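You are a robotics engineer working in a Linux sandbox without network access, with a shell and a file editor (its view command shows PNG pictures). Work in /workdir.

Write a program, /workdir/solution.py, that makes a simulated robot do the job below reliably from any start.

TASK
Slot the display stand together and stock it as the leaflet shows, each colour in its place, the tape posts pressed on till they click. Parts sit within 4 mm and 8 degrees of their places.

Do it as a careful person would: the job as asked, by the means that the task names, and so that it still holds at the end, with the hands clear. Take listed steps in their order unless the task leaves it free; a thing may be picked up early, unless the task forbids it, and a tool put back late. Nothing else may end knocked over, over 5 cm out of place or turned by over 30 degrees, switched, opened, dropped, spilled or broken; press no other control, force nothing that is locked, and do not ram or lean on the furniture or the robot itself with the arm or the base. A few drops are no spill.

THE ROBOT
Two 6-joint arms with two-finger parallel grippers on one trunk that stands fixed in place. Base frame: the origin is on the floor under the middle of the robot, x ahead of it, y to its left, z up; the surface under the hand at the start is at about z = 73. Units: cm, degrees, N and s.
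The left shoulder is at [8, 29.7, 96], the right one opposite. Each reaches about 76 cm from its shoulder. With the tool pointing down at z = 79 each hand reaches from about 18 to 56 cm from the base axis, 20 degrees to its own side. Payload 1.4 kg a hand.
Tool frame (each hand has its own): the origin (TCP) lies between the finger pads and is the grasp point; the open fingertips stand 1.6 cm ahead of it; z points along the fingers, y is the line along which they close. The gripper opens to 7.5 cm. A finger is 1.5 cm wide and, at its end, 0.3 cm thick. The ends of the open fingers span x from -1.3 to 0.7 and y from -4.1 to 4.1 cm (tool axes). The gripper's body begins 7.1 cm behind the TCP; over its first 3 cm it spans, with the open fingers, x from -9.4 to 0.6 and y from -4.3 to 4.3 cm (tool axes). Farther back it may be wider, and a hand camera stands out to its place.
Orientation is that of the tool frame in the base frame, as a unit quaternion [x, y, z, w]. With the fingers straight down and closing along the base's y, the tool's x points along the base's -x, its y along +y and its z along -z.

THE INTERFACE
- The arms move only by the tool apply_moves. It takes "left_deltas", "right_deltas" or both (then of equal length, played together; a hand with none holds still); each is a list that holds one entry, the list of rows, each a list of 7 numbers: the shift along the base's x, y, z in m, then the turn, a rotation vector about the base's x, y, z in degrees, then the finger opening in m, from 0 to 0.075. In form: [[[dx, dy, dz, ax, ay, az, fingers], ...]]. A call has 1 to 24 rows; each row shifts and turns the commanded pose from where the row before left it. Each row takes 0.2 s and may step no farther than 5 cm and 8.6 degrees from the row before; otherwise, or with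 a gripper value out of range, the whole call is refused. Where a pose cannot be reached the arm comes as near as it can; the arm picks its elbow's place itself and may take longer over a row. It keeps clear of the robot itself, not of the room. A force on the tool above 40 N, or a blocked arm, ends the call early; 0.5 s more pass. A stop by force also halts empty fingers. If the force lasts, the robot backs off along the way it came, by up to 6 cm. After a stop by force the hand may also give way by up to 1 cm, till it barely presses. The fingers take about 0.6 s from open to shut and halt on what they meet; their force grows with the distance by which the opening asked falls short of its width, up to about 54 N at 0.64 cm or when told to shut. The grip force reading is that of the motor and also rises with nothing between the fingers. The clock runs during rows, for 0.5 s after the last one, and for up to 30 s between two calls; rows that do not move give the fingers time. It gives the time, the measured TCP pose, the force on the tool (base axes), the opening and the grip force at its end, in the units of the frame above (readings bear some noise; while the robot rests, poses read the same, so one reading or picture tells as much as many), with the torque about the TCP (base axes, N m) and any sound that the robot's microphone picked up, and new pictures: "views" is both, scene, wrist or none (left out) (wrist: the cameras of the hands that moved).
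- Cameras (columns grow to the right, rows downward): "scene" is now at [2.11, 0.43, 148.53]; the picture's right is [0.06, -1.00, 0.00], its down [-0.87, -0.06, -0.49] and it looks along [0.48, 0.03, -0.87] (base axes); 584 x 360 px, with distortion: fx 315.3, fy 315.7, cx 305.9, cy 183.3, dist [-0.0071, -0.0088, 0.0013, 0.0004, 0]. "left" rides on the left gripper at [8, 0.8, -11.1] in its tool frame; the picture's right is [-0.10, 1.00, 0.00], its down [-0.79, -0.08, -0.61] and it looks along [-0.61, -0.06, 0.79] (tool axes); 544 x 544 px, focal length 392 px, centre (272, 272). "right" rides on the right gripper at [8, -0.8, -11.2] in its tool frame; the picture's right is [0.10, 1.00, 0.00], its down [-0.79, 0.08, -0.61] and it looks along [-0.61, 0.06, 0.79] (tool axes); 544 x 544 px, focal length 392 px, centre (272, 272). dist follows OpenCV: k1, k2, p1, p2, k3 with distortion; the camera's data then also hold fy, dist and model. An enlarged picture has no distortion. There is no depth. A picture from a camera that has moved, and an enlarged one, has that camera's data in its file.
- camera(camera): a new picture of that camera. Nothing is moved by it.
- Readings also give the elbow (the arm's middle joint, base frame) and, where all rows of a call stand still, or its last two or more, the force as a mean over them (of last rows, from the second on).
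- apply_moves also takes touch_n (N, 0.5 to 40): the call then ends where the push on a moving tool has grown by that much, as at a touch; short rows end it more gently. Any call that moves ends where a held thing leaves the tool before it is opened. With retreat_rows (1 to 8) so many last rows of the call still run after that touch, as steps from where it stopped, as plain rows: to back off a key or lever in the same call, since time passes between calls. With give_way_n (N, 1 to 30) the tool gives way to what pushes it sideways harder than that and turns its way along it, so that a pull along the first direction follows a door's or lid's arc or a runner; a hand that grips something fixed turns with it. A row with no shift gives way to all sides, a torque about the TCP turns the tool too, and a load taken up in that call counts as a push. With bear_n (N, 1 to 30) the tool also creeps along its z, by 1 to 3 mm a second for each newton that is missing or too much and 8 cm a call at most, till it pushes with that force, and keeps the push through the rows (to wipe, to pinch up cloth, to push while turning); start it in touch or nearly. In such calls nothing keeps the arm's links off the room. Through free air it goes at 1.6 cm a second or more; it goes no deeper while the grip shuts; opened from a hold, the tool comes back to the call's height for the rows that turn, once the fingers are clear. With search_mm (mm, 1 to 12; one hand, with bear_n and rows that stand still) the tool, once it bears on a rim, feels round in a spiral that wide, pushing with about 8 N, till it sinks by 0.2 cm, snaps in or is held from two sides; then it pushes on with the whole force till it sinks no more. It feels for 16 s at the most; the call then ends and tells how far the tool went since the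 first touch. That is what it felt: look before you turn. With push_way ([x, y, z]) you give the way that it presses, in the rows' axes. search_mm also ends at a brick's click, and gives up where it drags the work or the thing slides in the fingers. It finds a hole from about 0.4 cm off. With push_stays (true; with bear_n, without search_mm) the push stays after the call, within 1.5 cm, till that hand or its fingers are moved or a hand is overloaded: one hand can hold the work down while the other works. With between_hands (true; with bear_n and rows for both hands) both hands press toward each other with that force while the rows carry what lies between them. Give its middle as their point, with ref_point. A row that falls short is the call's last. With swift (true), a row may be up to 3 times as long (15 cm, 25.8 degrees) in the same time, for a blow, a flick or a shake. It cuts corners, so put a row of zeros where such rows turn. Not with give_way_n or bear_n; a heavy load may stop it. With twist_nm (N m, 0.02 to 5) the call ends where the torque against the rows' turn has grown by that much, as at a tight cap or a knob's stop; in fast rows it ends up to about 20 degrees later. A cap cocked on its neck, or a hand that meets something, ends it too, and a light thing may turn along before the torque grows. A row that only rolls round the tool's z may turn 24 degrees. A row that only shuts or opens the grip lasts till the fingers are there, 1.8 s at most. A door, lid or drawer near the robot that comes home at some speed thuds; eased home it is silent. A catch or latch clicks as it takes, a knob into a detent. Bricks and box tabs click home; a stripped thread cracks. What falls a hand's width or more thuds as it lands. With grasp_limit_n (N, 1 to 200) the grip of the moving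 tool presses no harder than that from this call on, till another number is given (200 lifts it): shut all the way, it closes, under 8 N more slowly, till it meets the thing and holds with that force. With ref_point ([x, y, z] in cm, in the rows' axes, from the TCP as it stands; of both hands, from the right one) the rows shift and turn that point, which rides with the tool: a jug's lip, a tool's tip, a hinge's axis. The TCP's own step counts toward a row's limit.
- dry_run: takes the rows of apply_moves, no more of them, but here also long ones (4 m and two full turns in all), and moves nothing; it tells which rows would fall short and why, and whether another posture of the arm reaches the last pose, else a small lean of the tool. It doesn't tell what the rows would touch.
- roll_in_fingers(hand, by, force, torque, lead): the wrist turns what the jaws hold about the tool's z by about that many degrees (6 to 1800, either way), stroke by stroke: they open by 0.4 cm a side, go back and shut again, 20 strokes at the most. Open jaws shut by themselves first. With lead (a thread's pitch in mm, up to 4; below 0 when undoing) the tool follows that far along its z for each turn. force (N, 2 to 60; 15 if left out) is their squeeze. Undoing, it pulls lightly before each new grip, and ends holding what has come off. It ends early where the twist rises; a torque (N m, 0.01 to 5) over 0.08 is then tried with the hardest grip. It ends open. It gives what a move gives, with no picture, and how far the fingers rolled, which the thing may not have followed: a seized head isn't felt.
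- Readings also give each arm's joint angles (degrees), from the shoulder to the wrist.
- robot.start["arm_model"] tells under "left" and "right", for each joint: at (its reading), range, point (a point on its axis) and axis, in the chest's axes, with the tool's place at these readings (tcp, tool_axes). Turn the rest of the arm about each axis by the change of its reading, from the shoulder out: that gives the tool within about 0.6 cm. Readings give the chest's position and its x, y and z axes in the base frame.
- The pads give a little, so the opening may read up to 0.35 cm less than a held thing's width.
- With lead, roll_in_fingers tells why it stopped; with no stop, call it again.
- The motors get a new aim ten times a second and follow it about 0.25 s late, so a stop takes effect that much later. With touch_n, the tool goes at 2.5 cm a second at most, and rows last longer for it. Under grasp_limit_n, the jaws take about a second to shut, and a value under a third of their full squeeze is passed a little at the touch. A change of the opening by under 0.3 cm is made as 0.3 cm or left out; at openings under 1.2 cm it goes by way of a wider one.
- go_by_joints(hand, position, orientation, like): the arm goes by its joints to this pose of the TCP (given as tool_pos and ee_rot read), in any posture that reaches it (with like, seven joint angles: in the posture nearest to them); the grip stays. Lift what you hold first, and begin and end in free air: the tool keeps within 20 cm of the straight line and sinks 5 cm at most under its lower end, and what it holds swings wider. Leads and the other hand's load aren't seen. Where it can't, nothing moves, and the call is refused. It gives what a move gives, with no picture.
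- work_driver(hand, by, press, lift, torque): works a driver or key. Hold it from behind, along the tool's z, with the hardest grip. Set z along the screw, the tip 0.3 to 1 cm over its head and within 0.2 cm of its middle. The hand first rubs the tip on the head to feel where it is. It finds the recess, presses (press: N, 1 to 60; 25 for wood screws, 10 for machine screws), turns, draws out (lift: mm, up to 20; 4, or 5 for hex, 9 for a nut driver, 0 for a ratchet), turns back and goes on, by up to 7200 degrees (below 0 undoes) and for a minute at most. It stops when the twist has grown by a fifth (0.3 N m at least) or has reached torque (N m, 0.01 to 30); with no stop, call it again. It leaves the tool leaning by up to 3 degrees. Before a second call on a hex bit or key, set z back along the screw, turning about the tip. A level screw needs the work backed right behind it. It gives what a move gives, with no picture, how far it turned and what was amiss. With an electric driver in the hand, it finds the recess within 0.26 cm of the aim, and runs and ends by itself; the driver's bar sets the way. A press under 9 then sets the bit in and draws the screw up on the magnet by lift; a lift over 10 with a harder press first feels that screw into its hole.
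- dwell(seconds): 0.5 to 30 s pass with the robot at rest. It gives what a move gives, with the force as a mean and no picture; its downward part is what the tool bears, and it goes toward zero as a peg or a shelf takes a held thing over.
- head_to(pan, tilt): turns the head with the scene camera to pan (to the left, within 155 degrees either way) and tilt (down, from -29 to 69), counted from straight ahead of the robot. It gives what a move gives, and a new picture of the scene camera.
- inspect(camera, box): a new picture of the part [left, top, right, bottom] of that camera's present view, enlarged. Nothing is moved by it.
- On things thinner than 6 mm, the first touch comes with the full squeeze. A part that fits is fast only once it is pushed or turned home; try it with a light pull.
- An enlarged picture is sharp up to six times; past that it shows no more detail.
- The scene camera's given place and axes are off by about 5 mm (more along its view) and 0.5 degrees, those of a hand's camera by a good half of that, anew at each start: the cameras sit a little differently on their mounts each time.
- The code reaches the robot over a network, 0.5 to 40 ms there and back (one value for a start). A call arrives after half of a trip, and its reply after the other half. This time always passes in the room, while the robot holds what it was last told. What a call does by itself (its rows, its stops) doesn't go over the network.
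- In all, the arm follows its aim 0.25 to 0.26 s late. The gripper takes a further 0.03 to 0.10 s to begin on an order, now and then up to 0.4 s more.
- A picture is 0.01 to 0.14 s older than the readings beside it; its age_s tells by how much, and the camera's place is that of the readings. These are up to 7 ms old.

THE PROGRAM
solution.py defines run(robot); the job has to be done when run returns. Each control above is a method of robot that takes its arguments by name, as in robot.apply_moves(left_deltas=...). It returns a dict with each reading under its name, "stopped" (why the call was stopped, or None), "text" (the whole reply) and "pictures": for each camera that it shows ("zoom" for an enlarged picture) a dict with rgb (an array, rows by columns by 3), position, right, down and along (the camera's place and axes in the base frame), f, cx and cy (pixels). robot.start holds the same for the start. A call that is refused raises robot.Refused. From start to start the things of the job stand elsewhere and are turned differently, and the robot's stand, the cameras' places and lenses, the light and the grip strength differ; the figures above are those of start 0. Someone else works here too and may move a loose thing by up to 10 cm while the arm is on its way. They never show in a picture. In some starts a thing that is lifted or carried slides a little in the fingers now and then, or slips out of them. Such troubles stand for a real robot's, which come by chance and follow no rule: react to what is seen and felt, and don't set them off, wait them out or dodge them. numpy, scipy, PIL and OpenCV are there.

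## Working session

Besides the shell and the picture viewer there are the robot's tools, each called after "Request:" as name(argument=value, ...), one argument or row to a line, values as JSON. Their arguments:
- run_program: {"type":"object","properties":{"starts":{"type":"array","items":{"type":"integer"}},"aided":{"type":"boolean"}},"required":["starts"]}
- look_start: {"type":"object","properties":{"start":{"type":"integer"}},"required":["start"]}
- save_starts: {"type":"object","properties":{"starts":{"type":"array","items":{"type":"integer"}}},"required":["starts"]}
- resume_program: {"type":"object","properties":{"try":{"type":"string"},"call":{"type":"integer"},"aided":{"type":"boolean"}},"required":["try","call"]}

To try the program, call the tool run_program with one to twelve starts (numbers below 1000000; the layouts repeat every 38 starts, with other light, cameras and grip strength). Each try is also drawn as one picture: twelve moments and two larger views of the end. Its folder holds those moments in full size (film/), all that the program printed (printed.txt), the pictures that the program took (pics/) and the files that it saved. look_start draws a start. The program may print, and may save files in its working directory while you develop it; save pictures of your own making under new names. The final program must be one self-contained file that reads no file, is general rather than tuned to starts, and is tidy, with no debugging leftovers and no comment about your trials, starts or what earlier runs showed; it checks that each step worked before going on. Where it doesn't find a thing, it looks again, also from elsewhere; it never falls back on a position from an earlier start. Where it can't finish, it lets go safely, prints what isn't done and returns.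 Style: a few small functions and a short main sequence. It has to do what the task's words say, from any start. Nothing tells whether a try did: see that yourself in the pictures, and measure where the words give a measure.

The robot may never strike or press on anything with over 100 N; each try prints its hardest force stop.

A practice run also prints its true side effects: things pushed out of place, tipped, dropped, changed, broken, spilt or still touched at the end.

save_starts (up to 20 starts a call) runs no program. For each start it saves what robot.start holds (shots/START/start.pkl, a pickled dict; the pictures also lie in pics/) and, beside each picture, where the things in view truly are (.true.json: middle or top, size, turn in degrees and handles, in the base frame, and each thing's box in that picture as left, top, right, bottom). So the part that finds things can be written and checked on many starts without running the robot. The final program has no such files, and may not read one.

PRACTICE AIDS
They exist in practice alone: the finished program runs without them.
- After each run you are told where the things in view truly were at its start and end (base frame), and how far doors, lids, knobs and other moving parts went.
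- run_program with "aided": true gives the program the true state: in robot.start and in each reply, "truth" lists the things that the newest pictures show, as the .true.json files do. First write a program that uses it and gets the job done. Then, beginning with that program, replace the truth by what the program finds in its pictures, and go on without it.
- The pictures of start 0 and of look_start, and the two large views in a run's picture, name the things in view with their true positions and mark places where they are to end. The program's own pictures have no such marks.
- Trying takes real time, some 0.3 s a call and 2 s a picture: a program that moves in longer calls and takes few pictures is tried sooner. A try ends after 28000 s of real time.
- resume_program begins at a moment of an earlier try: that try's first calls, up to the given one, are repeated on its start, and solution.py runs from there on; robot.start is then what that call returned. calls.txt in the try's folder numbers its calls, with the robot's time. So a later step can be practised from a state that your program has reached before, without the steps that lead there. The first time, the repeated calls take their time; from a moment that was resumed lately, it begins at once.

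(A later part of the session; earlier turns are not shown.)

```bash
cd /workdir; cat src/f_arm.py src/g_room.py
```

```text
# ---------------------------------------------------------------- one arm, its hand and its camera

FINGER_END = np.array([-0.2, 0, 1.6])
RUN_UP = np.array([0.3, 0, -0.8, 0, 0, 0])  # the best way to come to rest: from above and from the front
PLAY = np.diag([0.13, 0.13, 0.13, 0.3, 0.3, 0.3]) ** 2  # what the learnt offsets leave unexplained


class Trouble(Exception):
    """A step went otherwise than planned and has to be begun again."""


def corners(low, high):
    return np.array([(x, y, z) for x in (low[0], high[0]) for y in (low[1], high[1]) for z in (low[2], high[2])], float)


def hand_hulls(width):
    """Convex pieces of the gripper, in tool axes."""
    cuts = [corners((back, 0, z), (0.6, thick, z)) for back, thick, z in
            ((-0.95, 0.33, 1.62), (-3.3, 0.8, -1.2), (-6.3, 2.7, -4.4), (-9.4, 2.7, -7))]
    fingers = [(np.r_[a, b] + Y * width / 2) * [1, s, 1] for a, b in zip(cuts, cuts[1:]) for s in (-1, 1)]
    return fingers + [corners((-9.4, -6, -9), (0.7, 6, -6.6))]


class Arm:
    """Steers by joint angles, since friction and give act joint by joint, and learns how far the readings are off."""

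    def __init__(self, robot, side):
        self.robot, self.side, self.name = robot, side, "left" if side > 0 else "right"
        self.lag = np.array([[-0.45, -1.7, -0.8, -0.7, -0.8, -0.6], [0.4, 1.6, 0.5, 0.7, 0.8, 0.6]])
        self.offsets, self.local = np.zeros(15), np.eye(4)
        self.unsure = np.diag([0.7, 0.7, 0.7, 1.2, 1.2, 1.2, 0.2, 0.2, 0.2, 0.5, 0.5, 0.5, 0.6, 0.6, 0.3]) ** 2
        self.opening, self.gain, self.wrench, self.held, self.hold = 7.5, 1.0, np.zeros(6), None, None
        self.clicked, self.meant = False, None
        self.read(robot.start)
        self.aim, self.synced = self.q, False
        self.mount = inv(chain(side, self.q)[0]) @ View(robot.start["pictures"][self.name]).T

    def read(self, reply):
        """Joins the joint readings with the finer reading of the tool's pose."""
        q = np.delete(reply[self.name + "_joint angles"], 2)
        T = pose(reply[self.name + "_tool_pos"], Rotation.from_quat(reply[self.name + "_ee_rot"]).as_matrix())
        weight = np.array([60, 60, 60, 14, 14, 14.0])
        J = jacobian(self.side, q) * weight[:, None]
        self.q = q + np.linalg.solve(J.T @ J + 200 * np.eye(6), J.T @ (gap(chain(self.side, q)[0], T) * weight))
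        self.width = reply[self.name + "_grip_width"]
        self.clicked |= any(line.startswith("heard") and ("snap" in line or "click" in line) for line in reply["text"].split("\n"))

    def effect(self, q):
        """How the offsets (of the joints, the tool and the shoulder) move the tool."""
        return np.c_[jacobian(self.side, q), np.kron(np.eye(2), chain(self.side, q)[0][:3, :3]), np.eye(6)[:, :3]]

    def hand(self, q=None):
        """Where the tool truly is, as far as is known."""
        q = self.q if q is None else q
        T = chain(self.side, q)[0]
        return twist(self.effect(q) @ self.offsets, T[:3, 3]) @ T @ self.local

    def load(self):
        """What the hand holds, as a list of bodies."""
        return [(self.held.shape, self.hand() @ self.hold)] if self.held else []

    def clamped(self, hold):
        """The nearest hold that the pads allow: against the one that was meant, the part can only slide between them."""
        return twist(gap(np.eye(4), hold @ inv(self.meant)) * [1, 0, 1, 0, 1, 0], np.zeros(3)) @ self.meant

    def joints(self, T):
        q, spare = joints_for(self.side, T)
        for _ in range(2):
            q, spare = joints_for(self.side, T @ inv(self.hand(q)) @ chain(self.side, q)[0])
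        if spare < -12:
            raise Trouble("out of reach")
        return q.clip(LOWEST, HIGHEST)

    def bend(self, q, wrench=np.zeros(6)):
        """How far the command must lead the joints to carry the load and to bring this force (N) and torque (N cm) to bear."""
        load = np.r_[0, 0, self.held.weight if self.held else 0, 0, 0, 0]
        return np.degrees(jacobian(self.side, q).T @ ((wrench + load) * np.repeat([np.degrees(1), 1], 3)) / 100 / STIFFNESS)

    def aims(self, path, bends):
        """Commands that lead along a path of joint angles, ahead of it by the joints' friction."""
        path = np.r_[[self.q], path]
        ways = np.r_[path[1:2] - path[:1], np.diff(path, axis=0)] * (len(path) - 1)
        lags = np.where(ways > 0.1, self.lag[1], np.where(ways < -0.1, self.lag[0], self.lag.mean(0)))
        aims = (path + lags + bends).clip(LOWEST, HIGHEST)
        return np.r_[aims, aims[-1:]]

    def rows(self, aims):
        poses = [chain(self.side, q)[0] for q in np.r_[[self.aim], aims]]
        self.aim = aims[-1]
        return [[*(gap(A, B) * [0.01, 0.01, 0.01, 1, 1, 1]), self.opening / 100] for A, B in zip(poses, poses[1:])]

    def play(self, aims, **options):
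        """Sends joint commands, with as many rows between them as the limits of a row ask for."""
        dense = []
        for a, b in zip(np.r_[[self.aim], aims], aims):
            step = gap(chain(self.side, a)[0], chain(self.side, b)[0])
            count = int(max(np.linalg.norm(step[:3]) / 4, np.linalg.norm(step[3:]) / 7.5)) + 1
            dense += list(np.linspace(a, b, count + 1)[1:])
        for first in range(0, len(dense), 24):
            reply = self.robot.apply_moves(**{self.name + "_deltas": [self.rows(dense[first:first + 24])]}, **options)
            self.after(reply)
        return reply

    def after(self, reply):
        self.read(reply)
        if reply["stopped"] or self.name + " hand out of reach" in reply["text"]:
            self.aim, self.synced = self.q, False
            raise Trouble(reply["stopped"] or "out of reach")

    def follow(self, path, learn=True):
        """Goes along a path through free air, and learns the friction from where it ends."""
        start, self.wrench = self.q, np.zeros(6)
        way = path[-1] - (path[-2] if len(path) > 1 else start)
        self.play(self.aims(path, [self.bend(q) for q in np.r_[[start], path]]))
        for j in np.nonzero(learn & (abs(way) * len(path) > 0.1))[0]:
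            ahead = self.aim[j] - self.q[j] - self.bend(self.q)[j] - self.lag[int(way[j] > 0), j]
            moved = (self.q[j] - start[j]) * np.sign(way[j]) > 0.25
            self.lag[int(way[j] > 0), j] += np.clip(0.6 * ahead, -0.7, 0.7) if moved else 0.1 * np.sign(way[j])

    def push(self, T, forces=(), rows=4, sway=()):
        """Works in touch: goes toward T, ever ready to sink, and brings forces to bear, each given with its point.

        Then come the further forces of sway, a list for each row.
        """
        down = np.linalg.solve(jacobian(self.side, self.q), np.r_[-Z, 0, 0, 0])
        lag = self.lag.mean(0) + np.ptp(self.lag, axis=0) / 2 * (down / 0.3).clip(-1, 1)
        goal, wrench = self.joints(T), self.wrench_of(forces)
        steps = list(zip(np.linspace(self.q, goal, rows + 1), np.linspace(self.wrench, wrench, rows + 1)))[1:]
        steps += [(goal, wrench + self.wrench_of(more)) for more in list(sway) + [()]]
        self.wrench = wrench
        return self.play(np.clip([q + lag + self.bend(q, load) for q, load in steps], LOWEST, HIGHEST))

    def wrench_of(self, forces):
        return sum((np.r_[force, np.cross(point - self.hand()[:3, 3], force)] for point, force in forces), np.zeros(6))

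    def poise(self, T, point, scale, tries=16):
        """Comes to rest just over T, where a dip leads point (tool axes) to its place; scale weighs the miss.

        Each try is a run-up with all joints, so that friction is alike each time.
        """
        target, self.wrench = apply(T, point), np.zeros(6)
        way = self.dip_line(target)[0]
        goal = self.joints(shifted(T, -0.45 * way))
        J, joints = jacobian(self.side, goal), np.arange(6)
        ahead = min(itertools.product((0, 1), (1,), *[(0, 1)] * 4),
                    key=lambda ways: np.linalg.norm((J @ (2 * np.array(ways) - 1) - RUN_UP) * [1, 1, 0.5, 0.1, 0.1, 0.1]))
        back = goal - (2 * np.array(ahead) - 1)
        for count in range(tries):
            aims = [back + self.lag[1 - np.array(ahead), joints]] * 2 + list(np.linspace(back, goal, 5) + self.lag[ahead, joints])
            self.play(np.clip(aims + aims[-1:] + self.bend(goal), LOWEST, HIGHEST))
            self.lag[ahead, joints] += (goal - self.q).clip(-0.8, 0.8) / min(count + 1.2, 3)
            miss = apply(self.hand(), point) - target
            if np.linalg.norm((miss + miss[2] * way) @ scale) < 1 + count / 8:
                break

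    def dip_line(self, place):
        """How a place on the hand moves, and how far the shoulder turns, for each cm that the shoulder alone lowers it."""
        _, joints, axes = chain(self.side, self.q)
        way = np.cross(axes[1], place - joints[1])
        return way / -way[2], np.degrees(1 / -way[2])

    def dip(self, T, point, depth):
        """Lowers point (tool axes) to depth under its place at T, with the shoulder alone, which keeps it on a known line."""
        aims = np.tile((self.aim + self.q + self.lag.mean(0) + self.bend(self.q)) / 2, (5, 1))
        for count in range(3):
            place = apply(self.hand(), point)
            height = place[2] - apply(T, point)[2]
            if height > 0.08 or not count:
                aims[:, 1] = self.aim[1] + np.array([0, 1, 2, 3, 3]) / 3 * (height + depth) * self.dip_line(place)[1]
                self.play(aims.clip(LOWEST, HIGHEST))

    def line(self, T, step):
        start = self.hand()
        way = gap(start, T)
        count = int(max(np.linalg.norm(way[:3]) / step, np.linalg.norm(way[3:]) / (3 * step))) + 1
        return np.array([self.joints(twist(way * (k + 1) / count, start[:3, 3]) @ start) for k in range(count)])

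    def go(self, T, step=0.8, learn=True):
        """Moves the tool straight to T, by step (cm) in each row."""
        self.follow(self.line(T, step), learn)

    def reach(self, T, within=0.1):
        """Goes to T and makes up for what friction has left of the way."""
        for _ in range(4):
            self.go(T)
            if np.linalg.norm(gap(self.hand(), T) * [1, 1, 1, 0.1, 0.1, 0.1]) < within:
                break

    def jump(self, T):
        """Sets the commanded pose outright, since it isn't known at the start or after a stop."""
        with contextlib.suppress(self.robot.Refused):
            self.read(self.robot.go_by_joints(hand=self.name, position=T[:3, 3],
                                              orientation=Rotation.from_matrix(T[:3, :3]).as_quat()))
            self.aim, self.synced = joints_for(self.side, T)[0], True

    def grip(self, opening, **options):
        self.opening = opening
        self.play(np.array([self.aim] * 3), **options)

    def home(self):
        return pose([15, 54 * self.side, 98], pointing(70 * self.side, 10))

    def view(self, focus=None):
        """A picture of the hand camera with the gripper masked; enlarged round the points of focus."""
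        T = self.hand()
        if focus is None:
            view = View(self.robot.camera(camera=self.name)["pictures"][self.name], self.gain)
        else:
            view = View(self.robot.inspect(camera=self.name, box=self.box_round(focus))["pictures"]["zoom"], self.gain)
        view.T = T @ self.mount
        self.mask(view)
        return view

    def mask(self, view):
        for hull in hand_hulls(self.width + 0.15 * bool(self.held)):
            view.cover(apply(self.hand(), hull), int(view.f / 130))

    def box_round(self, points):
        local = apply(inv(self.hand() @ self.mount), points)
        pixels = (272 + 392 * local[:, :2] / local[:, 2:].clip(2)).clip(0, 544)
        half = np.clip(np.ptp(pixels, axis=0).max() / 2 + 32, 60, 272)
        middle = ((pixels.min(0) + pixels.max(0)) / 2).clip(half, 544 - half)
        return [int(v) for v in (*(middle - half), *(middle + half))]

    def doubt(self, slack=0.0):
        """How far the hand may be from where the readings put it, against things known to within slack (cm)."""
        A = self.effect(self.q)
        return 1.3 * np.linalg.cholesky(A @ self.unsure @ A.T + PLAY + np.diag(slack * np.repeat([1, 2], 3)) ** 2)

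    def sight(self, views, bodies):
        """Tells from things whose places are known where the hand truly is, and learns the offsets from it."""
        T, A = self.hand(), self.effect(self.q)
        play, match = locate(views, bodies, T[:3, 3], self.doubt())
        if match < 0.7:
            play, match = max((play, match), locate(views, bodies, T[:3, 3], self.doubt(0.6)), key=lambda found: found[1])
        if match < 0.45:
            return False
        true, self.local = inv(play.motion()) @ T, np.eye(4)
        gain = self.unsure @ A.T @ np.linalg.inv(A @ self.unsure @ A.T + PLAY + play.spread)
        self.offsets = self.offsets + gain @ gap(self.hand(), true)
        self.unsure = self.unsure - gain @ A @ self.unsure + 0.02 ** 2 * np.eye(15)
        self.local = inv(self.hand()) @ true
        for view in views:
            view.T = true @ self.mount
        return True

    def find_fingertips(self):
        """Sets the camera's place on the hand right by the open fingertips. Needs a plain background."""
        tips = np.array([(0.5, s * (self.width / 2 + 0.2), 1.55) for s in (-1, 1)])
        view, rays = self.view(apply(self.hand(), tips)), []
        view.T = self.mount
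        for tip in tips:
            pixels = view.pixels(tip) + np.dstack(np.meshgrid(*[np.arange(-25, 25, 0.25) * view.f / 392] * 2))
            light = view.sample(view.rgb.max(2), pixels)
            dark = np.percentile(light[-40:], 8)
            finger = (light < dark + 0.4 * (np.median(light[:40]) - dark)).astype(np.uint8)
            labels = cv2.connectedComponents(cv2.morphologyEx(finger, cv2.MORPH_OPEN, np.ones((5, 5))))[1]
            row, column = np.nonzero(labels == np.bincount(labels[-1], labels[-1] > 0).argmax())
            end = pixels[row, column][row <= row.min() + 8].mean(0)
            rays.append(self.mount[:3, :3] @ unit(np.r_[(end - view.centre) / view.f, 1]))
        reach, miss = np.linalg.lstsq(np.c_[-rays[0], rays[1]], tips[1] - tips[0], rcond=None)[:2]
        place = tips.mean(0) - (reach[:, None] * rays).mean(0)
        if miss[0] > 0.12 ** 2 or np.linalg.norm(place - self.mount[:3, 3]) > 1.1:
            return False
        self.mount = pose(place, self.mount[:3, :3])
        return True
# ---------------------------------------------------------------- keeping clear

FINGER_BALLS = np.array([(0.4, 1.45, 0.15), (-0.8, 1.45, 0.15), (0.3, 0.1, 0.26), (-0.8, 0.1, 0.26), (-1.9, 0.1, 0.26),
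                         (0.15, -1.3, 0.4), (-1.4, -1.3, 0.4), (-2.9, -1.3, 0.4), (-0.3, -2.8, 0.8), (-2, -2.8, 0.8),
                         (-3.8, -2.8, 0.8), (-0.8, -4.8, 1.3), (-3, -4.8, 1.3), (-5.4, -5, 1.3), (-8, -6.2, 1.3)])
BODY_BALLS = np.array([(x, y, -8.3, 2.0) for x in (-1.4, -4.4, -7.4) for y in (-2.6, 0, 2.6)]
                      + [(-4.4, 0, -12, 3.5), (-4.4, 0, -16.6, 3.8), (1.5, 0, -12.3, 1.5), (4.5, 0, -12.3, 1.3),
                         (8.3, 0, -12.2, 2.6)])


def arm_balls(side, q, width):
    """Balls (x, y, z, radius) that fill the forearm and the hand."""
    T, joints, _ = chain(side, q)
    x, z, radius = FINGER_BALLS.T
    hand = np.concatenate([np.c_[x, s * (width / 2 + radius), z, radius] for s in (-1, 1)] + [BODY_BALLS])
    links = np.r_[np.linspace(joints[2], joints[3], 5), joints[4:5]]
    return np.r_[np.c_[apply(T, hand[:, :3]), hand[:, 3]], np.c_[links, np.full(len(links), 4.5)]]


def off_robot(balls):
    """The least gap between these balls and the robot's deck and shoulder columns."""
    x, y, z = balls[:, 0], abs(balls[:, 1]), balls[:, 2]
    gaps = [np.linalg.norm(out.clip(0), axis=1) + out.max(1).clip(max=0) - balls[:, 3]
            for out in (np.c_[x - 17, y - 44, z - 85.7], np.c_[np.hypot(x - 6, y - 30) - 6.5, z - 112])]
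    return np.min(gaps)


class Room:
    """Distances to bodies, to balls and to the clutter, a list of (map of distances over GRID, height)."""

    def __init__(self, bodies, clutter, balls=()):
        solids = [(inv(T), np.array(box[0]), np.array(box[1]), False) for shape, T in bodies for box in shape.boxes]
        solids += [(inv(T), np.array([x - r, y - r, low]), np.array([x + r, y + r, high]), True)
                   for shape, T in bodies for x, y, r, low, high in shape.rounds]
        into, low, high, self.round = map(np.array, zip(*solids))
        self.turn, self.shift, self.half = into[:, :3, :3], into[:, :3, 3] - (low + high) / 2, (high - low) / 2
        self.clutter, self.balls = clutter, balls

    def distances(self, points):
        local = points @ self.turn.transpose(0, 2, 1) + self.shift[:, None]
        out = abs(local) - self.half[:, None]
        out[self.round, :, :2] = 0.707 * (np.linalg.norm(local[self.round, :, :2], axis=2) - self.half[self.round, :1])[..., None]
        nearest = (np.linalg.norm(out.clip(0), axis=2) + out.max(2).clip(max=0)).min(0)
        cell = tuple(np.rint((points[:, :2] - GRID[0, 0]) / CELL).astype(int).clip(0, np.array(GRID.shape[:2]) - 1).T)
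        for distance, top in self.clutter:
            nearest = np.minimum(nearest, np.hypot(distance[cell], (points[:, 2] - top).clip(0)))
        if len(self.balls):
            nearest = np.minimum(nearest, (np.linalg.norm(points[:, None] - self.balls[:, :3], axis=2) - self.balls[:, 3]).min(1))
        return nearest

    def clearance(self, side, q, width, carried=None):
        """The least gap between the room and the arm with the points (tool axes) that it carries."""
        balls = arm_balls(side, q, width)
        free = min((balls[:, 2] - balls[:, 3])[balls[:, 3] > 0.5].min() - TABLE, off_robot(balls[:-6]))
        if carried is not None:
            balls = np.r_[balls, np.c_[apply(chain(side, q)[0], carried), np.zeros(len(carried))]]
        return min(free, (self.distances(balls[:, :3]) - balls[:, 3]).min())


def leg(side, a, b, step):
    """Joint angles on the way from a to b, about step (cm) apart."""
    count = int(max(np.linalg.norm(jacobian(side, (a + b) / 2)[:3] @ (b - a)), 0.4 * abs(b - a).max()) / step) + 1
    return np.linspace(a, b, count + 1)[1:]


def ways_out(side, q):
    """The posture itself, and postures above it and drawn back toward the shoulder."""
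    T = chain(side, q)[0]
    back = unit(np.r_[[6, 30 * side] - T[:2, 3], 0])
    found = [joints_for(side, shifted(T, up * Z + pull * back)) for up, pull in
             ((4, 0), (8, 0), (13, 0), (3, 7), (8, 7), (14, 7), (3, 15), (9, 15), (15, 15))]
    return [q] + [q for q, spare in found if spare > 3]


def route(arm, goal, room):
    """The corners of a short way, in joint angles, that keeps clear of the room."""
    carried = apply(arm.hold, arm.held.shape.rows[::3, 0]) if arm.held else None
    ends = [(chain(arm.side, q)[0][:3, 3], room.clearance(arm.side, q, arm.width, carried)) for q in (arm.q, goal)]
    known = {}

    def shortfall(a, b):
        if (key := (*a, *b)) not in known:
            known[key] = 0.0
            for q in leg(arm.side, a, b, 2.0):
                T = chain(arm.side, q)[0]
                wanted = min(3.0, *(free + 0.25 * np.linalg.norm(T[:3, 3] - p) for p, free in ends))
                low = 0 if carried is None else TABLE + 1 - apply(T, carried)[:, 2].min()
                known[key] = max(known[key], low, wanted - room.clearance(arm.side, q, arm.width, carried))
        return known[key]

    def length(way):
        return sum(len(leg(arm.side, a, b, 1.0)) + 3 for a, b in zip(way, way[1:]) if a is not b)

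    best, least = None, np.inf
    goals = ways_out(arm.side, goal)
    for way in sorted(([arm.q, a, b, goal] for a in ways_out(arm.side, arm.q) for b in goals), key=length):
        short = max(shortfall(way[0], way[1]), shortfall(way[3], way[2]))
        short = max(short, shortfall(way[1], way[2])) if short < least else short
        if short < least:
            best, least = way, short - 0.1
        if least < 0.1:
            break
    return [b for a, b in zip(best, best[1:]) if a is not b], least
```

```bash
cd /workdir; cat src/h_bench.py src/i_plan.py src/j_pick.py
```

```text
# ---------------------------------------------------------------- the bench: what stands where

class Bench:
    """All places are kept in the frame of the scene camera, which is levelled on the base and then stays still."""

    def __init__(self, robot):
        self.robot, self.kit = robot, make_kit()
        self.base, self.header = self.kit[0], self.kit[-1]
        self.rack = Part("rack", block_shape((105, 120, 112), 9, 7.5, 0, 3), 180)
        self.left, self.right = self.arms = Arm(robot, 1), Arm(robot, -1)
        for arm in self.arms:
            arm.jump(arm.home())
        picture = robot.head_to(pan=0, tilt=56)["pictures"]["scene"]
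        self.gain = mat_gain(from_above([View(picture)], TABLE))
        self.eye, self.size = View(picture, self.gain), np.array(picture["rgb"].shape[1::-1])
        self.clutter, self.mat = [], None

    def parts(self, *kinds):
        return [part for part in self.kit if part.kind in kinds]

    def placed(self):
        """All that stands somewhere."""
        return [part for part in self.kit + [self.rack] if part.T is not None and not self.holder(part)]

    def bodies(self, without=()):
        return [part.body() for part in self.placed() if part not in without]

    def room(self, without=()):
        return Room(self.bodies(without), self.clutter)

    def other(self, arm):
        return self.right if arm is self.left else self.left

    def holder(self, part):
        return next((arm for arm in self.arms if arm.held is part), None)

    def room_for(self, arm, without=()):
        """The room with the other arm in it."""
        other = self.other(arm)
        return Room(self.bodies(without) + other.load(), self.clutter, arm_balls(other.side, other.q, other.width) + [0, 0, 0, 1.5])

    def photograph(self, points, zoom):
        """Enlarged pictures of the scene camera that show all these points."""
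        pixels, size, views = self.eye.pixels(np.array(points, float)).clip(0, self.size), self.size // zoom, []
        low = np.minimum(pixels.min(0), pixels.mean(0) - size / 2).clip(0, self.size - size)
        high = np.maximum(pixels.max(0), low + size)
        count = np.ceil((high - low - 8) / (size - 8) - 1e-6).astype(int)
        for left in np.linspace(low[0], high[0] - size[0], count[0]):
            for top in np.linspace(low[1], high[1] - size[1], count[1]):
                box = [int(left), int(top), int(left + size[0]), int(top + size[1])]
                views.append(View(self.robot.inspect(camera="scene", box=box)["pictures"]["zoom"], self.gain))
                views[-1].T = self.eye.T
        return views

    def glance(self, point):
        """One enlarged picture round a point, with the arms masked."""
        view = self.photograph([point], 4)[0]
        for ball in np.concatenate([arm_balls(arm.side, arm.q, arm.width) for arm in self.arms]):
            view.cover(ball[:3] + corners(-np.ones(3), np.ones(3)) * 0.8 * ball[3], 4)
        return view

    def whole_table(self):
        return self.photograph([(x, y, z) for x, z in ((18, 73), (84, 73), (84, 94)) for y in (-58, 48)], 3)

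    def level(self, views):
        seen = locate(views, [self.base.body()], self.base.T[:3, 3], doubt(0.7, 0.7))[0].motion() @ self.base.T
        self.base.T = level_pose(seen, TABLE)
        self.eye.T = self.base.T @ inv(seen) @ self.eye.T
        for view in views:
            view.T = self.eye.T

    def survey(self):
        """Finds the whole kit as it lies at the start."""
        views = self.whole_table()
        for part in self.kit + [self.rack]:
            part.T = None
        self.base.T = find(views, self.base, [], bare_mat(views)[1])
        if self.base.T is None:
            return False
        self.base.seated = True
        self.level(views)
        bare, self.mat = bare_mat(views)
        for part in self.parts("shelf") + [self.header] + self.parts("stamp", "jar", "roll", "post")[::-1]:
            part.T = find(views, part, self.placed(), self.mat)
            if part is self.header and part.T is not None:
                self.find_rack(views)
        if any(part.T is None for part in self.kit):
            return False
        for post, T in zip(self.parts("post"), sorted((post.T for post in self.parts("post")), key=lambda T: -T[1, 3])):
            post.T = T
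        self.map_clutter(bare)
        return True

    def find_rack(self, views):
        self.rack.T = self.header.T @ pose((0.4, 5, -0.6))
        for side, y in zip(self.parts("side"), (5, 10)):
            side.T = self.header.T @ pose((0, y, 0))
        for side in self.parts("side"):
            play, match = locate(views, [side.body()], side.T[:3, 3], doubt([0.5, 0.3, 0], [1, 0, 0.5]), self.bodies([side]))
            side.T = play.motion() @ side.T if match > 0.45 else None

    def map_clutter(self, bare):
        """Maps what covers the mat without belonging to the kit: low things, and the leaflet at the back."""
        strange = cv2.erode(self.mat, np.ones((5, 5))) * (1 - bare)
        for part in self.placed():
            shade = [self.eye.on_level(pixel, TABLE)[:2] for pixel in
                     self.eye.pixels(apply(part.T, corners(part.low - 0.4, part.high + 0.4)))]
            cv2.fillConvexPoly(strange, cv2.convexHull(((shade - GRID[0, 0]) / CELL)[:, ::-1].astype(np.int32)), 0)
        strange = cv2.morphologyEx(strange, cv2.MORPH_OPEN, np.ones((5, 5)))
        behind = (GRID[..., 0] > self.base.T[0, 3] + 10).astype(np.uint8)
        self.clutter = [(CELL * cv2.distanceTransform(1 - cells, cv2.DIST_L2, 5), top)
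                        for cells, top in ((strange, TABLE + 6), (strange * behind, TABLE + 32))]

    def travel(self, arm, T, without=()):
        """Takes the hand through free air to T."""
        if not arm.synced:
            arm.jump(chain(arm.side, arm.q)[0])
        arm.local = np.eye(4)
        way, shortfall = route(arm, arm.joints(T), self.room_for(arm, without))
        if shortfall > 2.5:
            raise Trouble("no free way")
        for corner in way:
            arm.follow(leg(arm.side, arm.q, corner, 2.5), learn=corner is way[-1])

    def park(self, arm):
        if np.linalg.norm(arm.hand()[:3, 3] - arm.home()[:3, 3]) > 6:
            self.travel(arm, arm.home())

    def calibrate(self, arm):
        """Lets the hand camera see its fingertips, and then the table from several places."""
        for azimuth, lean in ((20, 62), (0, 70), (-20, 66), (40, 50)):
            self.travel(arm, pose([36, (30 + azimuth / 4) * arm.side, 103], pointing(azimuth * arm.side, lean)))
            if arm.find_fingertips():
                break
        seen, middle = 0, self.base.T[:3, 3]
        for azimuth, back, lean in ((20, 20, 12), (45, 24, 20), (-5, 22, 18), (30, 28, 25), (10, 14, 10)):
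            spot = middle * [1, 1, 0] + [0, 6 * arm.side, 94] - rot(Z, -azimuth * arm.side) @ X * back
            T = pose(spot, pointing(-azimuth * arm.side, lean))
            if seen < 3 and joints_for(arm.side, T)[1] > 5 and self.room().clearance(arm.side, arm.joints(T), 7.5) > 3:
                self.travel(arm, T)
                if not seen:
                    arm.gain = 1.0
                    arm.gain = mat_gain(arm.view().rgb)
                seen += arm.sight([arm.view()], self.bodies())
        self.park(arm)
        return seen > 0
# ---------------------------------------------------------------- choosing grasps and places

GRIPS = {"base": [(-4.8, 10.92, 0.75), (-4.8, -10.92, 0.75)], "side": [(0.5, 0, 4.6), (0.5, 0, 5.9)], "shelf": [(0, 0, 0.05)],
         "header": [(0, 0, 3.6), (-3, 0, 3.6), (-6, 0, 3.6)], "post": [(0, 0, 0.6)], "roll": [(0, 0, 0.25)],
         "jar": [(0, 0, 1.6)], "stamp": [(0, 0, 0.95)]}
SMALL, UPRIGHT = ("post", "roll", "jar", "stamp"), ("side", "header")


def grasp_at(low_tip, lean):
    """The tool's pose with the fingers' ends at this point, their lower corner at its height."""
    R = pointing(0, lean)
    return pose(low_tip + 0.7 * np.sin(np.radians(lean)) * Z - R @ FINGER_END, R)


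def turns(part):
    return [pose(R=rot(Z, angle)) for angle in range(0, 360, part.period or 15)]


def ease(arm, T, rise, width, room):
    """1 for a tool pose that is well in reach and clear of the room, below 0 for one that can't be had."""
    q, spare = joints_for(arm.side, T)
    spare = min(spare, joints_for(arm.side, shifted(T, rise * Z))[1]) - 3
    if spare < 0:
        return spare / 25
    return min(1, spare / 25, room.clearance(arm.side, q, width) / 0.9) + spare / 500


class Plan:
    """The best way for one of the arms to take a part from start and to put it at goal."""

    def __init__(self, arms, part, start, goal, room_start, room_goal):
        self.worth, rise = -np.inf, 5 if part.kind == "header" else 3.5
        for arm, tip, lean in itertools.product(arms, GRIPS[part.kind], range(20 if part.kind == "side" else 10, 70, 5)):
            grasp, ends = grasp_at(tip, lean), []
            for T, spare, room in ((goal, 0.7, room_goal), (start, 1.5, room_start)):
                if not ends or ends[0][0] > self.worth:
                    ends.append(max(((ease(arm, T @ turn @ grasp, rise, part.width + spare, room), index)
                                     for index, turn in enumerate(turns(part)))))
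            cost = lean / (120 if part.kind == "post" else 250) + abs(tip[0]) / 80
            worth = min(ends)[0] + (0.1 * max(ends)[0] - min(cost, 0.7 * min(ends)[0]) - cost / 20) * (min(ends)[0] > 0)
            if len(ends) == 2 and worth > self.worth:
                self.worth, self.arm, self.grasp = worth, arm, grasp
                self.turn_goal, self.turn_start = (turns(part)[index] for _, index in ends)

    def balls(self, T):
        """The arm as it takes the part at T."""
        return arm_balls(self.arm.side, joints_for(self.arm.side, T @ self.turn_start @ self.grasp)[0], 4)


def plan_ahead(bench, part, start, site):
    """The plan for the part once its turn has come, with the base at site."""
    number = bench.kit.index(part)
    bodies = [(other.shape, site @ other.seat) for other in bench.kit[:number]]
    bodies += [other.body() for other in bench.kit[number + 1:] + [bench.rack]
               if other.T is not None and (part.kind in SMALL or other.kind not in SMALL)]
    room = Room(bodies, bench.clutter)
    return Plan(bench.arms, part, start, site @ part.seat, room, room)


def base_track(start, end, corner):
    """Poses of the base on its way, straight or first toward the robot and then sideways."""
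    stops = [start] + [shifted(start, X * (end[0, 3] - start[0, 3]))] * corner + [end]
    return [twist(gap(A, B) * share, A[:3, 3]) @ A for A, B in zip(stops, stops[1:])
            for share in np.linspace(0, 1, int(np.linalg.norm(gap(A, B))) + 2)[1:]]


def site_worth(bench, site, least=-np.inf):
    """How well the arms can fit the big parts with the base at site; the count stops once it is under least."""
    worth = 0.4
    for part in (bench.header, bench.kit[5], bench.kit[1], bench.kit[2]):
        if worth > least:
            worth = min(worth, plan_ahead(bench, part, part.T, site).worth)
    return worth


def choose_track(bench):
    """Where to draw the base so that the arms can fit all the big parts, with little to clear away."""
    start, rim = bench.base.T, bench.base.shape.rows[:, 0] * [1, 1, 0] + 0.5 * Z
    room, small = bench.room([bench.base] + bench.parts(*SMALL)), np.array([part.T[:3, 3] for part in bench.placed() if part.kind in SMALL])
    wanted = min(1.8, room.distances(apply(start, rim)).min() - 0.3)
    edge = GRID[..., 0][bench.mat[:, len(GRID[0]) // 2] > 0].min()
    options = [(0.0, [start])]
    for x, y, yaw, corner in itertools.product(np.arange(36, 50, 1.5), range(-12, 13, 2), (-5, 0, 5, 10), (0, 1)):
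        track = base_track(start, pose((x, y, TABLE), rot(Z, yaw)), corner)
        overhang = edge - apply(track[-1], rim)[:, 0].min()
        if overhang < 3.5 and room.distances(np.concatenate([apply(T, rim[::3]) for T in track[::-2]])).min() > wanted:
            crossed = np.any([(abs(apply(inv(T), small)[:, :2]) < [13.3, 15.3]).all(1) for T in track[::-2]], 0).sum()
            options.append((0.08 + 0.02 * crossed + 0.05 * max(overhang, 0) + abs(yaw) / 300 + 0.01 * corner, track))
    best, chosen = -np.inf, None
    for cost, track in sorted(options, key=lambda option: option[0]):
        worth = site_worth(bench, track[-1], best + cost) - cost
        if worth > best:
            best, chosen = worth, track
    return chosen


def lane(bench, track):
    """The room that the base and the arms take up on the table before the small parts have their turn."""
    balls = [plan_ahead(bench, part, part.T, track[-1]).balls(part.T) for part in bench.parts("side", "shelf") if not part.seated]
    if len(track) > 1:
        balls += map(plan_ahead(bench, bench.base, track[0], track[-1]).balls, track[::-2])
    return Room([(bench.base.shape, T) for T in track[::-2]], [], np.concatenate(balls) if balls else ())


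def elbow_room(part, spots, room):
    """The gap that the part would have round it at each of the spots."""
    return np.minimum(room.distances(spots + 0.5 * Z), room.distances(spots + part.high[2] * Z)) - part.high[0]


def plan_aside(bench, part, site, lane):
    """A plan that brings a small part to a free spot from which it can be fitted later, and that spot."""
    room = bench.room([part])
    inside = (CELL * cv2.distanceTransform(bench.mat, cv2.DIST_L2, 5) > part.high[0] + 1.3) & (abs(GRID[..., 1]) < 48)
    spots = np.insert(GRID[::2, ::2][inside[::2, ::2]], 2, TABLE, axis=1)
    free = np.minimum(elbow_room(part, spots, room), elbow_room(part, spots, lane) - 0.5)
    away = spots - site[:3, 3]
    cost = 30 * (2.4 - free).clip(0) - abs(away[:, 1]) + 3 * (away[:, 0] - 2).clip(0)
    cost = np.where(free > 1.5, cost + 0.7 * np.linalg.norm(spots - part.T[:3, 3], axis=1), np.inf)
    best = -0.1, None, None
    for _ in range(40):
        if best[0] > 0.2 or cost.min() == np.inf:
            break
        spot = pose(spots[cost.argmin()], site[:3, :3])
        cost[np.linalg.norm(spots - spot[:3, 3], axis=1) < 3] = np.inf
        worth = plan_ahead(bench, part, spot, site).worth
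        if worth > best[0]:
            plan = Plan(bench.arms, part, part.T, spot, room, room)
            best = max(best, (min(worth, plan.worth), plan, spot), key=lambda option: option[0])
    if best[1] is None:
        raise Trouble(f"no free spot for the {part.name}")
    return best[1:]


def next_to_clear(bench, site, lane):
    """A small part that lies in the lane, or where it couldn't be taken later; the one that is easiest to get at."""
    found = [part for part in bench.placed() if part.kind in SMALL and (
        elbow_room(part, part.T[None, :3, 3], lane)[0] < 1.6 or not part.cleared and plan_ahead(bench, part, part.T, site).worth < 0.1)]
    return max(found, key=lambda part: elbow_room(part, part.T[None, :3, 3], bench.room([part]))[0], default=None)
# ---------------------------------------------------------------- taking and letting go

def outline(part, T):
    return apply(T, corners(part.low, part.high))


def drawn_back(part, T):
    """From a grasp at T, the pose in which the fingers are clear of the part."""
    if part.kind == "side":
        return shifted(T @ pose((0, 0, -8)), 1.5 * Z)
    return shifted(T, (part.high[2] - GRIPS[part.kind][0][2] + 1.6) * Z)


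def look_at(bench, arm, part):
    """Makes sure, with the hand camera, that a loose part is where it is thought to be."""
    views = [arm.view()]
    slack = 1 if arm.sight(views, bench.bodies()) else 2.5
    sigma = doubt(np.array([0.3, 0.3, 0.06]) * slack, [0, 0, (3 if part.kind in SMALL else 1) * bool(part.period)])
    play, match = locate(views, [part.body()], part.middle(), sigma, bench.bodies([part]))
    if match < 0.45:
        raise Trouble(f"the {part.name} isn't where it was")
    part.T = play.motion() @ part.T


def pick(bench, part, plan, spot=None):
    """Takes a part up. While it is held, its T is the place where it would be put down: spot, or where it lay."""
    arm, width = plan.arm, part.width
    bench.park(bench.other(arm))
    arm.opening = width + 1.5
    bench.travel(arm, drawn_back(part, part.T @ plan.turn_start @ plan.grasp))
    look_at(bench, arm, part)
    grasp = part.T @ plan.turn_start @ plan.grasp
    arm.reach(drawn_back(part, grasp), 0.2)
    arm.reach(grasp, 0.15)
    arm.grip(0)
    if abs(arm.width - width + 0.1) > 0.35:
        raise Trouble(f"missed the {part.name}")
    arm.held, arm.meant = part, inv(plan.turn_goal @ plan.grasp)
    arm.hold = arm.clamped(inv(arm.hand()) @ grasp @ arm.meant)
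    part.T = part.T @ plan.turn_start @ inv(plan.turn_goal) if spot is None else spot
    arm.go(shifted(arm.hand(), 5 * Z), 0.5)


def let_go(bench, arm):
    part = arm.held
    part.T = arm.hand() @ arm.hold
    arm.push(arm.hand(), rows=3)
    arm.held = None
    arm.grip(part.width + (0.8 if part.kind in SMALL else 1.5))
    arm.go(drawn_back(part, arm.hand()), 0.5, learn=False)


def set_down(bench, arm):
    """Puts the held part at its place on the table."""
    part, spot = arm.held, arm.held.T
    T = spot @ inv(arm.hold)
    bench.travel(arm, shifted(T, 4.5 * Z))
    arm.sight([arm.view()], bench.bodies())
    arm.reach(shifted(T, (3 if part.kind in UPRIGHT else 1) * Z), 0.3)
    arm.push(shifted(T, -0.2 * Z), [(spot[:3, 3], -1.5 * Z)])
    let_go(bench, arm)
    part.T = level_pose(part.T, spot[2, 3])


def set_aside(bench, part, site, lane):
    if not bench.holder(part) and part.T is not None:
        plan, spot = plan_aside(bench, part, site, lane)
        pick(bench, part, plan, spot)
    if bench.holder(part):
        set_down(bench, bench.holder(part))
        part.cleared = True


def pinch_base(bench, plan):
    """Sets one finger into a slot and pinches the strip beside it."""
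    arm, base, outward = plan.arm, bench.base, np.sign(plan.grasp[1, 3]) * Y
    for attempt in range(5):
        arm.opening = 3.2
        bench.travel(arm, shifted(base.T @ plan.grasp, 3.5 * Z))
        look_at(bench, arm, base)
        T = base.T @ shifted(plan.grasp, outward * (arm.width / 2 - 1.22 + 0.04 * attempt * RNG.normal()))
        rim, tip = shifted(T, 1.05 * Z), FINGER_END - outward * arm.width / 2
        arm.poise(rim, tip, base.T[:3, :2] / [0.2, 0.04])
        arm.dip(rim, tip, 0.9)
        arm.push(T, [(apply(T, tip), -1.5 * Z)])
        arm.grip(0)
        if abs(arm.width - base.width + 0.1) < 0.3:
            return
        arm.go(shifted(arm.hand(), 2.5 * Z), 0.5, learn=False)
    raise Trouble("can't get hold of the base")


def draw_base(bench, track):
    base, plan = bench.base, plan_ahead(bench, bench.base, track[0], track[-1])
    arm = plan.arm
    pinch_base(bench, plan)
    hold = inv(arm.hand()) @ base.T
    try:
        for first in range(0, len(track), 6):
            arm.follow(np.array([arm.joints(T @ inv(hold)) for T in track[first:first + 6]]), learn=False)
        goal = track[-1] @ inv(hold)
        for _ in range(3):
            goal = twist(0.9 * gap(arm.hand(), track[-1] @ inv(hold)) * [1, 1, 0, 0, 0, 1], goal[:3, 3]) @ goal
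            arm.go(goal, learn=False)
        arm.push(arm.hand())
    finally:
        base.T = level_pose(arm.hand() @ hold, TABLE)
        arm.grip(base.width + 0.4)
        arm.go(shifted(arm.hand(), 3.5 * Z), 0.5, learn=False)
```

```bash
cd /workdir; cat src/k_fit_in.py src/l_check.py src/m_main.py
```

```text
# ---------------------------------------------------------------- fitting a part in its place

def watching_pose(bench, watcher, target, facing):
    """Where the free hand's camera sees the target well, as nearly as may be along the azimuth facing."""
    room, options = bench.room_for(watcher), []
    for azimuth, slope, distance in itertools.product(range(-90, 91, 10), (42, 52, 62), (23, 27, 31, 36)):
        R = pointing(azimuth, slope - 17)
        eye = target - distance * pointing(azimuth, slope)[:, 2]
        cost = abs(azimuth - facing) / 25 + abs(slope - 52) / 20 + distance / 8
        options.append((cost, pose(eye - R @ watcher.mount[:3, 3], R)))
    for cost, T in sorted(options, key=lambda option: option[0]):
        q, spare = joints_for(watcher.side, T)
        hidden = DECK.hides((T @ watcher.mount)[:3, 3], target[None] - [2, 0, 2])[0]
        if spare > 6 and not hidden and room.clearance(watcher.side, q, 7.5) > 3.5:
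            return T
    raise Trouble("no place to watch from")


def mates(bench, part):
    """The points at which a part joins the stand, each with the part that takes it."""
    right, left, white, pink, yellow = bench.kit[1:6]
    if part.kind == "side":
        return [(-6.8 * X, bench.base), (6.8 * X, bench.base)]
    if part.kind in ("shelf", "header"):
        return [(apply(inv(part.seat), side.seat[:3, 3]) * X, side) for side in (right, left)]
    if part.kind == "roll":
        return [(0 * X, bench.parts("post")[bench.parts("roll").index(part)])]
    return [(0 * X, {"post": yellow, "jar": pink, "stamp": white}[part.kind])]


def stand_in_play(bench, scale=1):
    """The stand's parts as bodies for a fit, each with the plays that its joints leave it."""
    bodies, axes = {}, np.kron(np.eye(2), bench.base.T[:3, :3])
    for part in bench.parts("base", "side", "shelf", "post"):
        if part.seated:
            T, plays = bench.base.T @ part.seat, []
            if part.kind == "side":
                plays = [Play(apply(T, 0.6 * Z), axes @ doubt([0.06, 0.03, 0.07 * scale], [2, 0.5 * scale, 0.15]), part.T @ inv(T))]
            if part.kind == "shelf":
                sigma = doubt([0.05 + 0.008 * scale * part.seat[2, 3], 0.04 * part.seat[2, 3], 0.07 * scale], [0.3, 0.5 * scale, 0.3])
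                plays = [Play(T[:3, 3], axes @ sigma, part.T @ inv(T))]
            if part.kind == "post":
                plays = bodies[bench.kit[5]][2]
            bodies[part] = (part.shape, T, plays)
    return bodies


# for each kind: the heights over its seat at which it meets the stand, the tilt that lets its first point lead, how far
# behind its seat it is best set down, and how closely the first point has to be aimed along and across the base
JOINTS = {"side": ((1.26,), 2.5, 0, (0.1, 0.02)), "shelf": ((1.0,), 1.2, -0.12, (0.07, 0.02)),
          "header": ((3.8, 2.0), 0.8, 0.3, (0.1, 0.03)), "post": ((1.0,), 0, 0, (0.03, 0.03)),
          "roll": ((2.8,), 0, 0, (0.03, 0.03)), "jar": ((0.6,), 0, 0, (0.04, 0.04)), "stamp": ((0.6,), 0, 0, (0.035, 0.035))}


class Joining:
    """Works the held part into its seat, by what the two hand cameras show."""

    def __init__(self, bench, arm):
        self.bench, self.arm, self.part, self.cameras = bench, arm, arm.held, (bench.other(arm), arm)
        self.points, self.hosts = zip(*mates(bench, self.part)[::-arm.side if self.part.kind != "side" else 1])
        self.rims, self.tilt, self.behind, self.within = JOINTS[self.part.kind]
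        self.axes = bench.base.T[:3, :3]

    def targets(self):
        return np.array([apply(host.T @ inv(host.seat) @ self.part.seat, p) for p, host in zip(self.points, self.hosts)])

    def places(self):
        return apply(self.arm.hand() @ self.arm.hold, self.points)

    def hand_for(self, over):
        """The hand's pose with the first point that far over the rim; a shelf keeps off the steps behind it."""
        T, targets = self.bench.base.T @ self.part.seat, self.targets()
        T = shifted(T, targets[0] - apply(T, self.points[0]))
        shift = self.axes @ [self.behind - 0.35 * over * (self.part.kind == "shelf"), 0, self.rims[0] + over]
        return twist(np.r_[shift, self.tilt * unit(np.cross(targets[-1] - targets[0], Z))], targets[0]) @ T @ inv(self.arm.hold)

    def pictures(self):
        """Views of the watching hand, of the holding hand and, for a big part, of the scene camera."""
        small, views = self.part.kind in SMALL, []
        for camera in self.cameras:
            views.append(camera.view(self.targets() + corners([-4] * 3, [4] * 3) if small else None))
            self.arm.mask(views[-1])
        return views if small else views + [self.bench.glance(apply(self.arm.hand() @ self.arm.hold, self.part.high * Z / 2))]

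    def lay_on(self, views, scale, turned):
        """Fits the stand, the hands and the held part to the views. Gives the match and a function that adopts the fit."""
        arm, bench, stand = self.arm, self.bench, stand_in_play(self.bench, scale)
        read = [camera.hand() @ inv(camera.local) for camera in self.cameras]
        hands = [Play(T[:3, 3], camera.doubt(0.2 * scale), camera.hand() @ inv(T)) for camera, T in zip(self.cameras, read)]
        lying = read[1] @ twist(np.r_[0, 0, 0, turned * Y], FINGER_END) @ arm.clamped(arm.hold)
        sigma = doubt([0.15 * scale ** 1.5, 0.05, 0.15 * scale ** 1.5], [0.8, 1.5 * scale, 0.8])
        hold = Play(read[1][:3, 3], np.kron(np.eye(2), read[1][:3, :3]) @ sigma)
        slid = Play(bench.base.T[:3, 3], resting_doubt(bench.base, 0.15 * scale, 0.4 * scale))
        joints = [plays[0] for host, (_, _, plays) in stand.items() if host.kind in ("side", "shelf")]
        eyes = [(T @ camera.mount, [hand]) for T, camera, hand in zip(read, self.cameras, hands)] + [(bench.eye.T, [slid])]
        fit = Fit([(view, *eye) for view, eye in zip(views, eyes)], [(self.part.shape, lying, [hold, hands[1]]), *stand.values()],
                  [hands[0], slid, *joints, hands[1], hold], [other.body() for other in bench.placed() if other not in stand])

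        def adopt():
            for camera, T, hand in zip(self.cameras, read, hands):
                camera.local = inv(T) @ hand.motion() @ T
            for host, (_, T, plays) in stand.items():
                host.T = moved(T, plays)
            arm.hold = inv(read[1]) @ hold.motion() @ lying
        return min(fit.match(0) + 0.1, fit.match(*range(1, len(stand) + 1))), adopt

    def gauge(self):
        """Measures how far each point is from its seat; the search widens if the part has slid in the fingers."""
        views, best = self.pictures(), (0.55, None)
        for scale, turned in ((1, 0), (3, 0), (3, 10), (3, -10), (3, 22), (3, -22)):
            match, adopt = self.lay_on(views, scale, turned)
            best = (match + 0.05, adopt) if match > best[0] else best
            if best[0] > 0.75:
                break
        if not best[1]:
            raise Trouble(f"can't see the {self.part.name} over the stand")
        best[1]()
        return self.places() - self.targets()

    def aim(self, offset, tries=16):
        """Poises the first point just over the rim of its seat, shifted by offset."""
        self.arm.poise(shifted(self.hand_for(0), offset), apply(self.arm.hold, self.points[0]), self.axes[:, :2] / self.within, tries)

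    def dip(self):
        """Dips past one rim after the other, as long as nothing holds the part up."""
        for rim in self.rims:
            self.arm.dip(self.hand_for(rim - self.rims[0]), apply(self.arm.hold, self.points[0]), 0.5 + 0.3 * (rim > self.rims[-1]))
            if (self.places() - self.targets())[:, 2].max() > rim - 0.25:
                break

    def bear_down(self, errors, sideways):
        """Presses on the points that are still high, and sways them with that force, more toward their seats than away."""
        places, heights = self.places(), errors[:, 2]
        rims = np.array([max([rim for rim in self.rims if rim < height + 0.15], default=0) for height in heights])
        free = (rims > 0) & (heights > rims + 0.12)
        levels = np.where(rims > 0, np.where(free, rims - 0.4, heights), heights - (1.3 * heights).clip(0, 1.3))
        levels = np.maximum(levels, heights - 0.25 + (levels - heights)[rims.argmax()]) if rims.any() else levels
        goals = self.targets() if rims.any() else apply(self.bench.base.T @ self.part.seat, self.points)
        goals = goals + np.outer(levels.clip(levels.max() - 0.8), Z) + np.outer(free, self.behind * self.axes[:, 0])
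        turn = np.degrees(np.cross(unit(places[-1] - places[0]), unit(goals[-1] - goals[0])))
        led = [rims.argmax()] if rims.any() else slice(None)
        T = twist(np.r_[(goals - places)[led].mean(0), turn], places[led].mean(0)) @ self.arm.hand()
        high = heights > heights.max() - 0.25
        toward = (errors[high].mean(0) * [-5, -5, 0]).clip(-0.5, 0.5)
        ways = [self.axes @ [0.8 * np.sin(a * 2 / 3), np.sin(a), 0] + toward for a in np.radians(np.arange(0, 1080, 45))]
        sway = [[(point, way * sideways / high.sum()) for point in places[high]] for way in ways if sideways]
        press = 1.0 if not sideways and (free.all() or self.part.kind == "header") else 2.5
        self.arm.push(T, [(point, -press * Z / high.sum()) for point in places[high]], sway=sway)

    def press_till_click(self):
        for _ in range(3):
            with contextlib.suppress(Trouble):
                for force in range(7, 35, 3):
                    if not self.arm.clicked:
                        self.arm.push(self.arm.hand(), [(self.places()[0], -force * Z)])
        return self.arm.clicked

    def work_in(self):
        """Bears down for as long as the part sinks, and sways it where it sticks."""
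        errors, sideways = self.gauge(), 0.0
        while sideways < 2.7 and np.linalg.norm(errors[:, :2], axis=1).min() < 0.45 + 2 * abs(self.behind):
            self.bear_down(errors, sideways)
            before, errors = errors, self.gauge()
            if self.part.kind == "post" and errors[0, 2] < self.rims[0] - 0.2:
                return self.press_till_click()
            if errors[:, 2].max() < (0.3 if sideways else 0.18) and abs(errors[:, :2]).max() < 0.3:
                return True
            sideways = 0.0 if errors[:, 2].sum() < before[:, 2].sum() - 0.25 else max(1.4, sideways + 0.6)
        return False


def fit_in(bench, arm):
    part, joining, watcher = arm.held, Joining(bench, arm), bench.other(arm)
    bench.travel(arm, joining.hand_for(2))
    facing = -(70 if part.kind == "side" else 60 if part.kind in SMALL else 15) * watcher.side + 20 * part.tries * RNG.normal()
    part.tries += 1
    bench.travel(watcher, watching_pose(bench, watcher, joining.targets().mean(0) + joining.rims[0] * Z, facing))
    joining.gauge()
    arm.clicked = False
    for attempt in range(6):
        offset = RNG.normal(size=3) * [1, 1, 0] * 0.02 * attempt
        arm.go(joining.hand_for(1), 0.4, learn=False)
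        joining.aim(offset, 2)
        joining.gauge()
        joining.aim(offset)
        joining.dip()
        if joining.work_in():
            return
    raise Trouble(f"the {part.name} won't go in")
# ---------------------------------------------------------------- looking round between the steps

def refit_stand(bench, views):
    """Follows the stand, which may have slid, with all that it carries."""
    stand = stand_in_play(bench)
    whole = Play(bench.base.T[:3, 3], resting_doubt(bench.base, 0.7, 3))
    joints = [plays[0] for part, (_, _, plays) in stand.items() if part.kind in ("side", "shelf")]
    fit = Fit([(view, view.T, []) for view in views], [(shape, T, plays + [whole]) for shape, T, plays in stand.values()],
              [whole, *joints], bench.bodies(stand))
    if fit.match() > 0.45:
        for part, (_, T, plays) in stand.items():
            part.T = moved(T, plays + [whole])
    return fit.match() > 0.45


def refit_loose(bench, views, part):
    sigma = doubt([0.3, 0.3, 0], [1, 0, 1]) if part.kind in UPRIGHT else resting_doubt(part, 0.4, 4)
    play, match = locate(views, [part.body()], part.T[:3, 3], sigma, bench.bodies([part]))
    part.T = play.motion() @ part.T if match > 0.5 else None


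def check_stock(bench, views):
    """Sees whether all that was put on the stand still sits in its place."""
    stock = [part for part in bench.parts("roll", "jar", "stamp", "header") if part.seated]
    for part in stock:
        host = mates(bench, part)[0][1]
        part.T = host.T @ inv(host.seat) @ part.seat
    for part in stock:
        seat = part.T
        refit_loose(bench, views, part)
        part.seated = part.T is not None and np.linalg.norm(gap(seat, part.T)[:2]) < 0.45


def look_round(bench):
    """Parks the hands, looks whether everything is where it is thought to be, and finds again what isn't."""
    for arm in bench.arms:
        bench.park(arm)
    views = bench.photograph(np.concatenate([outline(part, part.T) for part in bench.placed()]), 3)
    if not refit_stand(bench, views):
        raise Trouble("can't make out the stand")
    for part in bench.placed():
        if not part.seated and part is not bench.rack:
            refit_loose(bench, views, part)
    check_stock(bench, views)
    lost = [part for part in bench.kit if part.T is None]
    views = lost and bench.whole_table()
    for part in lost:
        part.T, part.cleared = find(views, part, bench.placed(), bench.mat), False
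# ---------------------------------------------------------------- the job

def back_off(bench):
    """After trouble: notes what has slipped out, and lifts the hands clear of the work."""
    for arm in bench.arms:
        if arm.held and arm.width < 0.5 * arm.held.width:
            arm.held.T, arm.held = None, None
        with contextlib.suppress(Trouble):
            if not arm.held and arm.opening == 0:
                arm.grip(min(7.5, arm.width + 1))
            if bench.room().clearance(arm.side, arm.q, arm.width) < 4:
                arm.go(shifted(arm.hand(), 4 * Z), 0.5, learn=False)


def persist(bench, step, *args, tries=5):
    """Does a step and looks round; after trouble it backs off, looks round and begins the step again."""
    for count in range(tries):
        try:
            step(bench, *args)
            break
        except Trouble:
            back_off(bench)
            if count == tries - 1:
                raise
        finally:
            look_round(bench)


def make_room(bench):
    """Draws the base into reach, after clearing its way."""
    for enough in (0.2, 0.05, 0.0, -0.1):
        track = [bench.base.T] if site_worth(bench, bench.base.T) > enough else choose_track(bench)
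        free = lane(bench, track)
        for _ in range(20):
            if not (part := next_to_clear(bench, track[-1], free)):
                break
            persist(bench, set_aside, part, track[-1], free)
        if len(track) == 1:
            return
        with contextlib.suppress(Trouble):
            persist(bench, draw_base, track, tries=1)


def mount(bench, part):
    """Takes a part and fits it; a grasp with which that has failed twice is given up for a new one."""
    if bench.holder(part) and part.tries % 2 == 0 and part.kind not in UPRIGHT:
        set_down(bench, bench.holder(part))
    if not bench.holder(part):
        if part.T is None:
            raise Trouble(f"can't find the {part.name}")
        room = bench.room([part])
        pick(bench, part, Plan(bench.arms, part, part.T, bench.base.T @ part.seat, room, room))
    arm = bench.holder(part)
    fit_in(bench, arm)
    bench.park(bench.other(arm))
    let_go(bench, arm)
    part.seated = True


def get_ready(bench):
    if not any(bench.survey() for _ in range(3)):
        raise Trouble("can't find the whole kit")
    for arm in bench.arms:
        bench.calibrate(arm)
    look_round(bench)


def assemble(bench):
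    for _ in range(len(bench.kit) + 6):
        if part := next((part for part in bench.kit if not part.seated), None):
            persist(bench, mount, part)


def withdraw(bench):
    """Puts back what a hand still holds, and takes both hands out of the way."""
    for arm in bench.arms:
        with contextlib.suppress(Trouble):
            if arm.held:
                set_down(bench, arm)
            bench.park(arm)


def run(robot):
    bench = Bench(robot)
    try:
        get_ready(bench)
        make_room(bench)
        assemble(bench)
    except Trouble as trouble:
        print("Stopped:", trouble)
        withdraw(bench)
    left = [part.name for part in bench.kit if not part.seated]
    print("Not done: " + ", ".join(left) if left else "The stand is assembled and stocked.")
```

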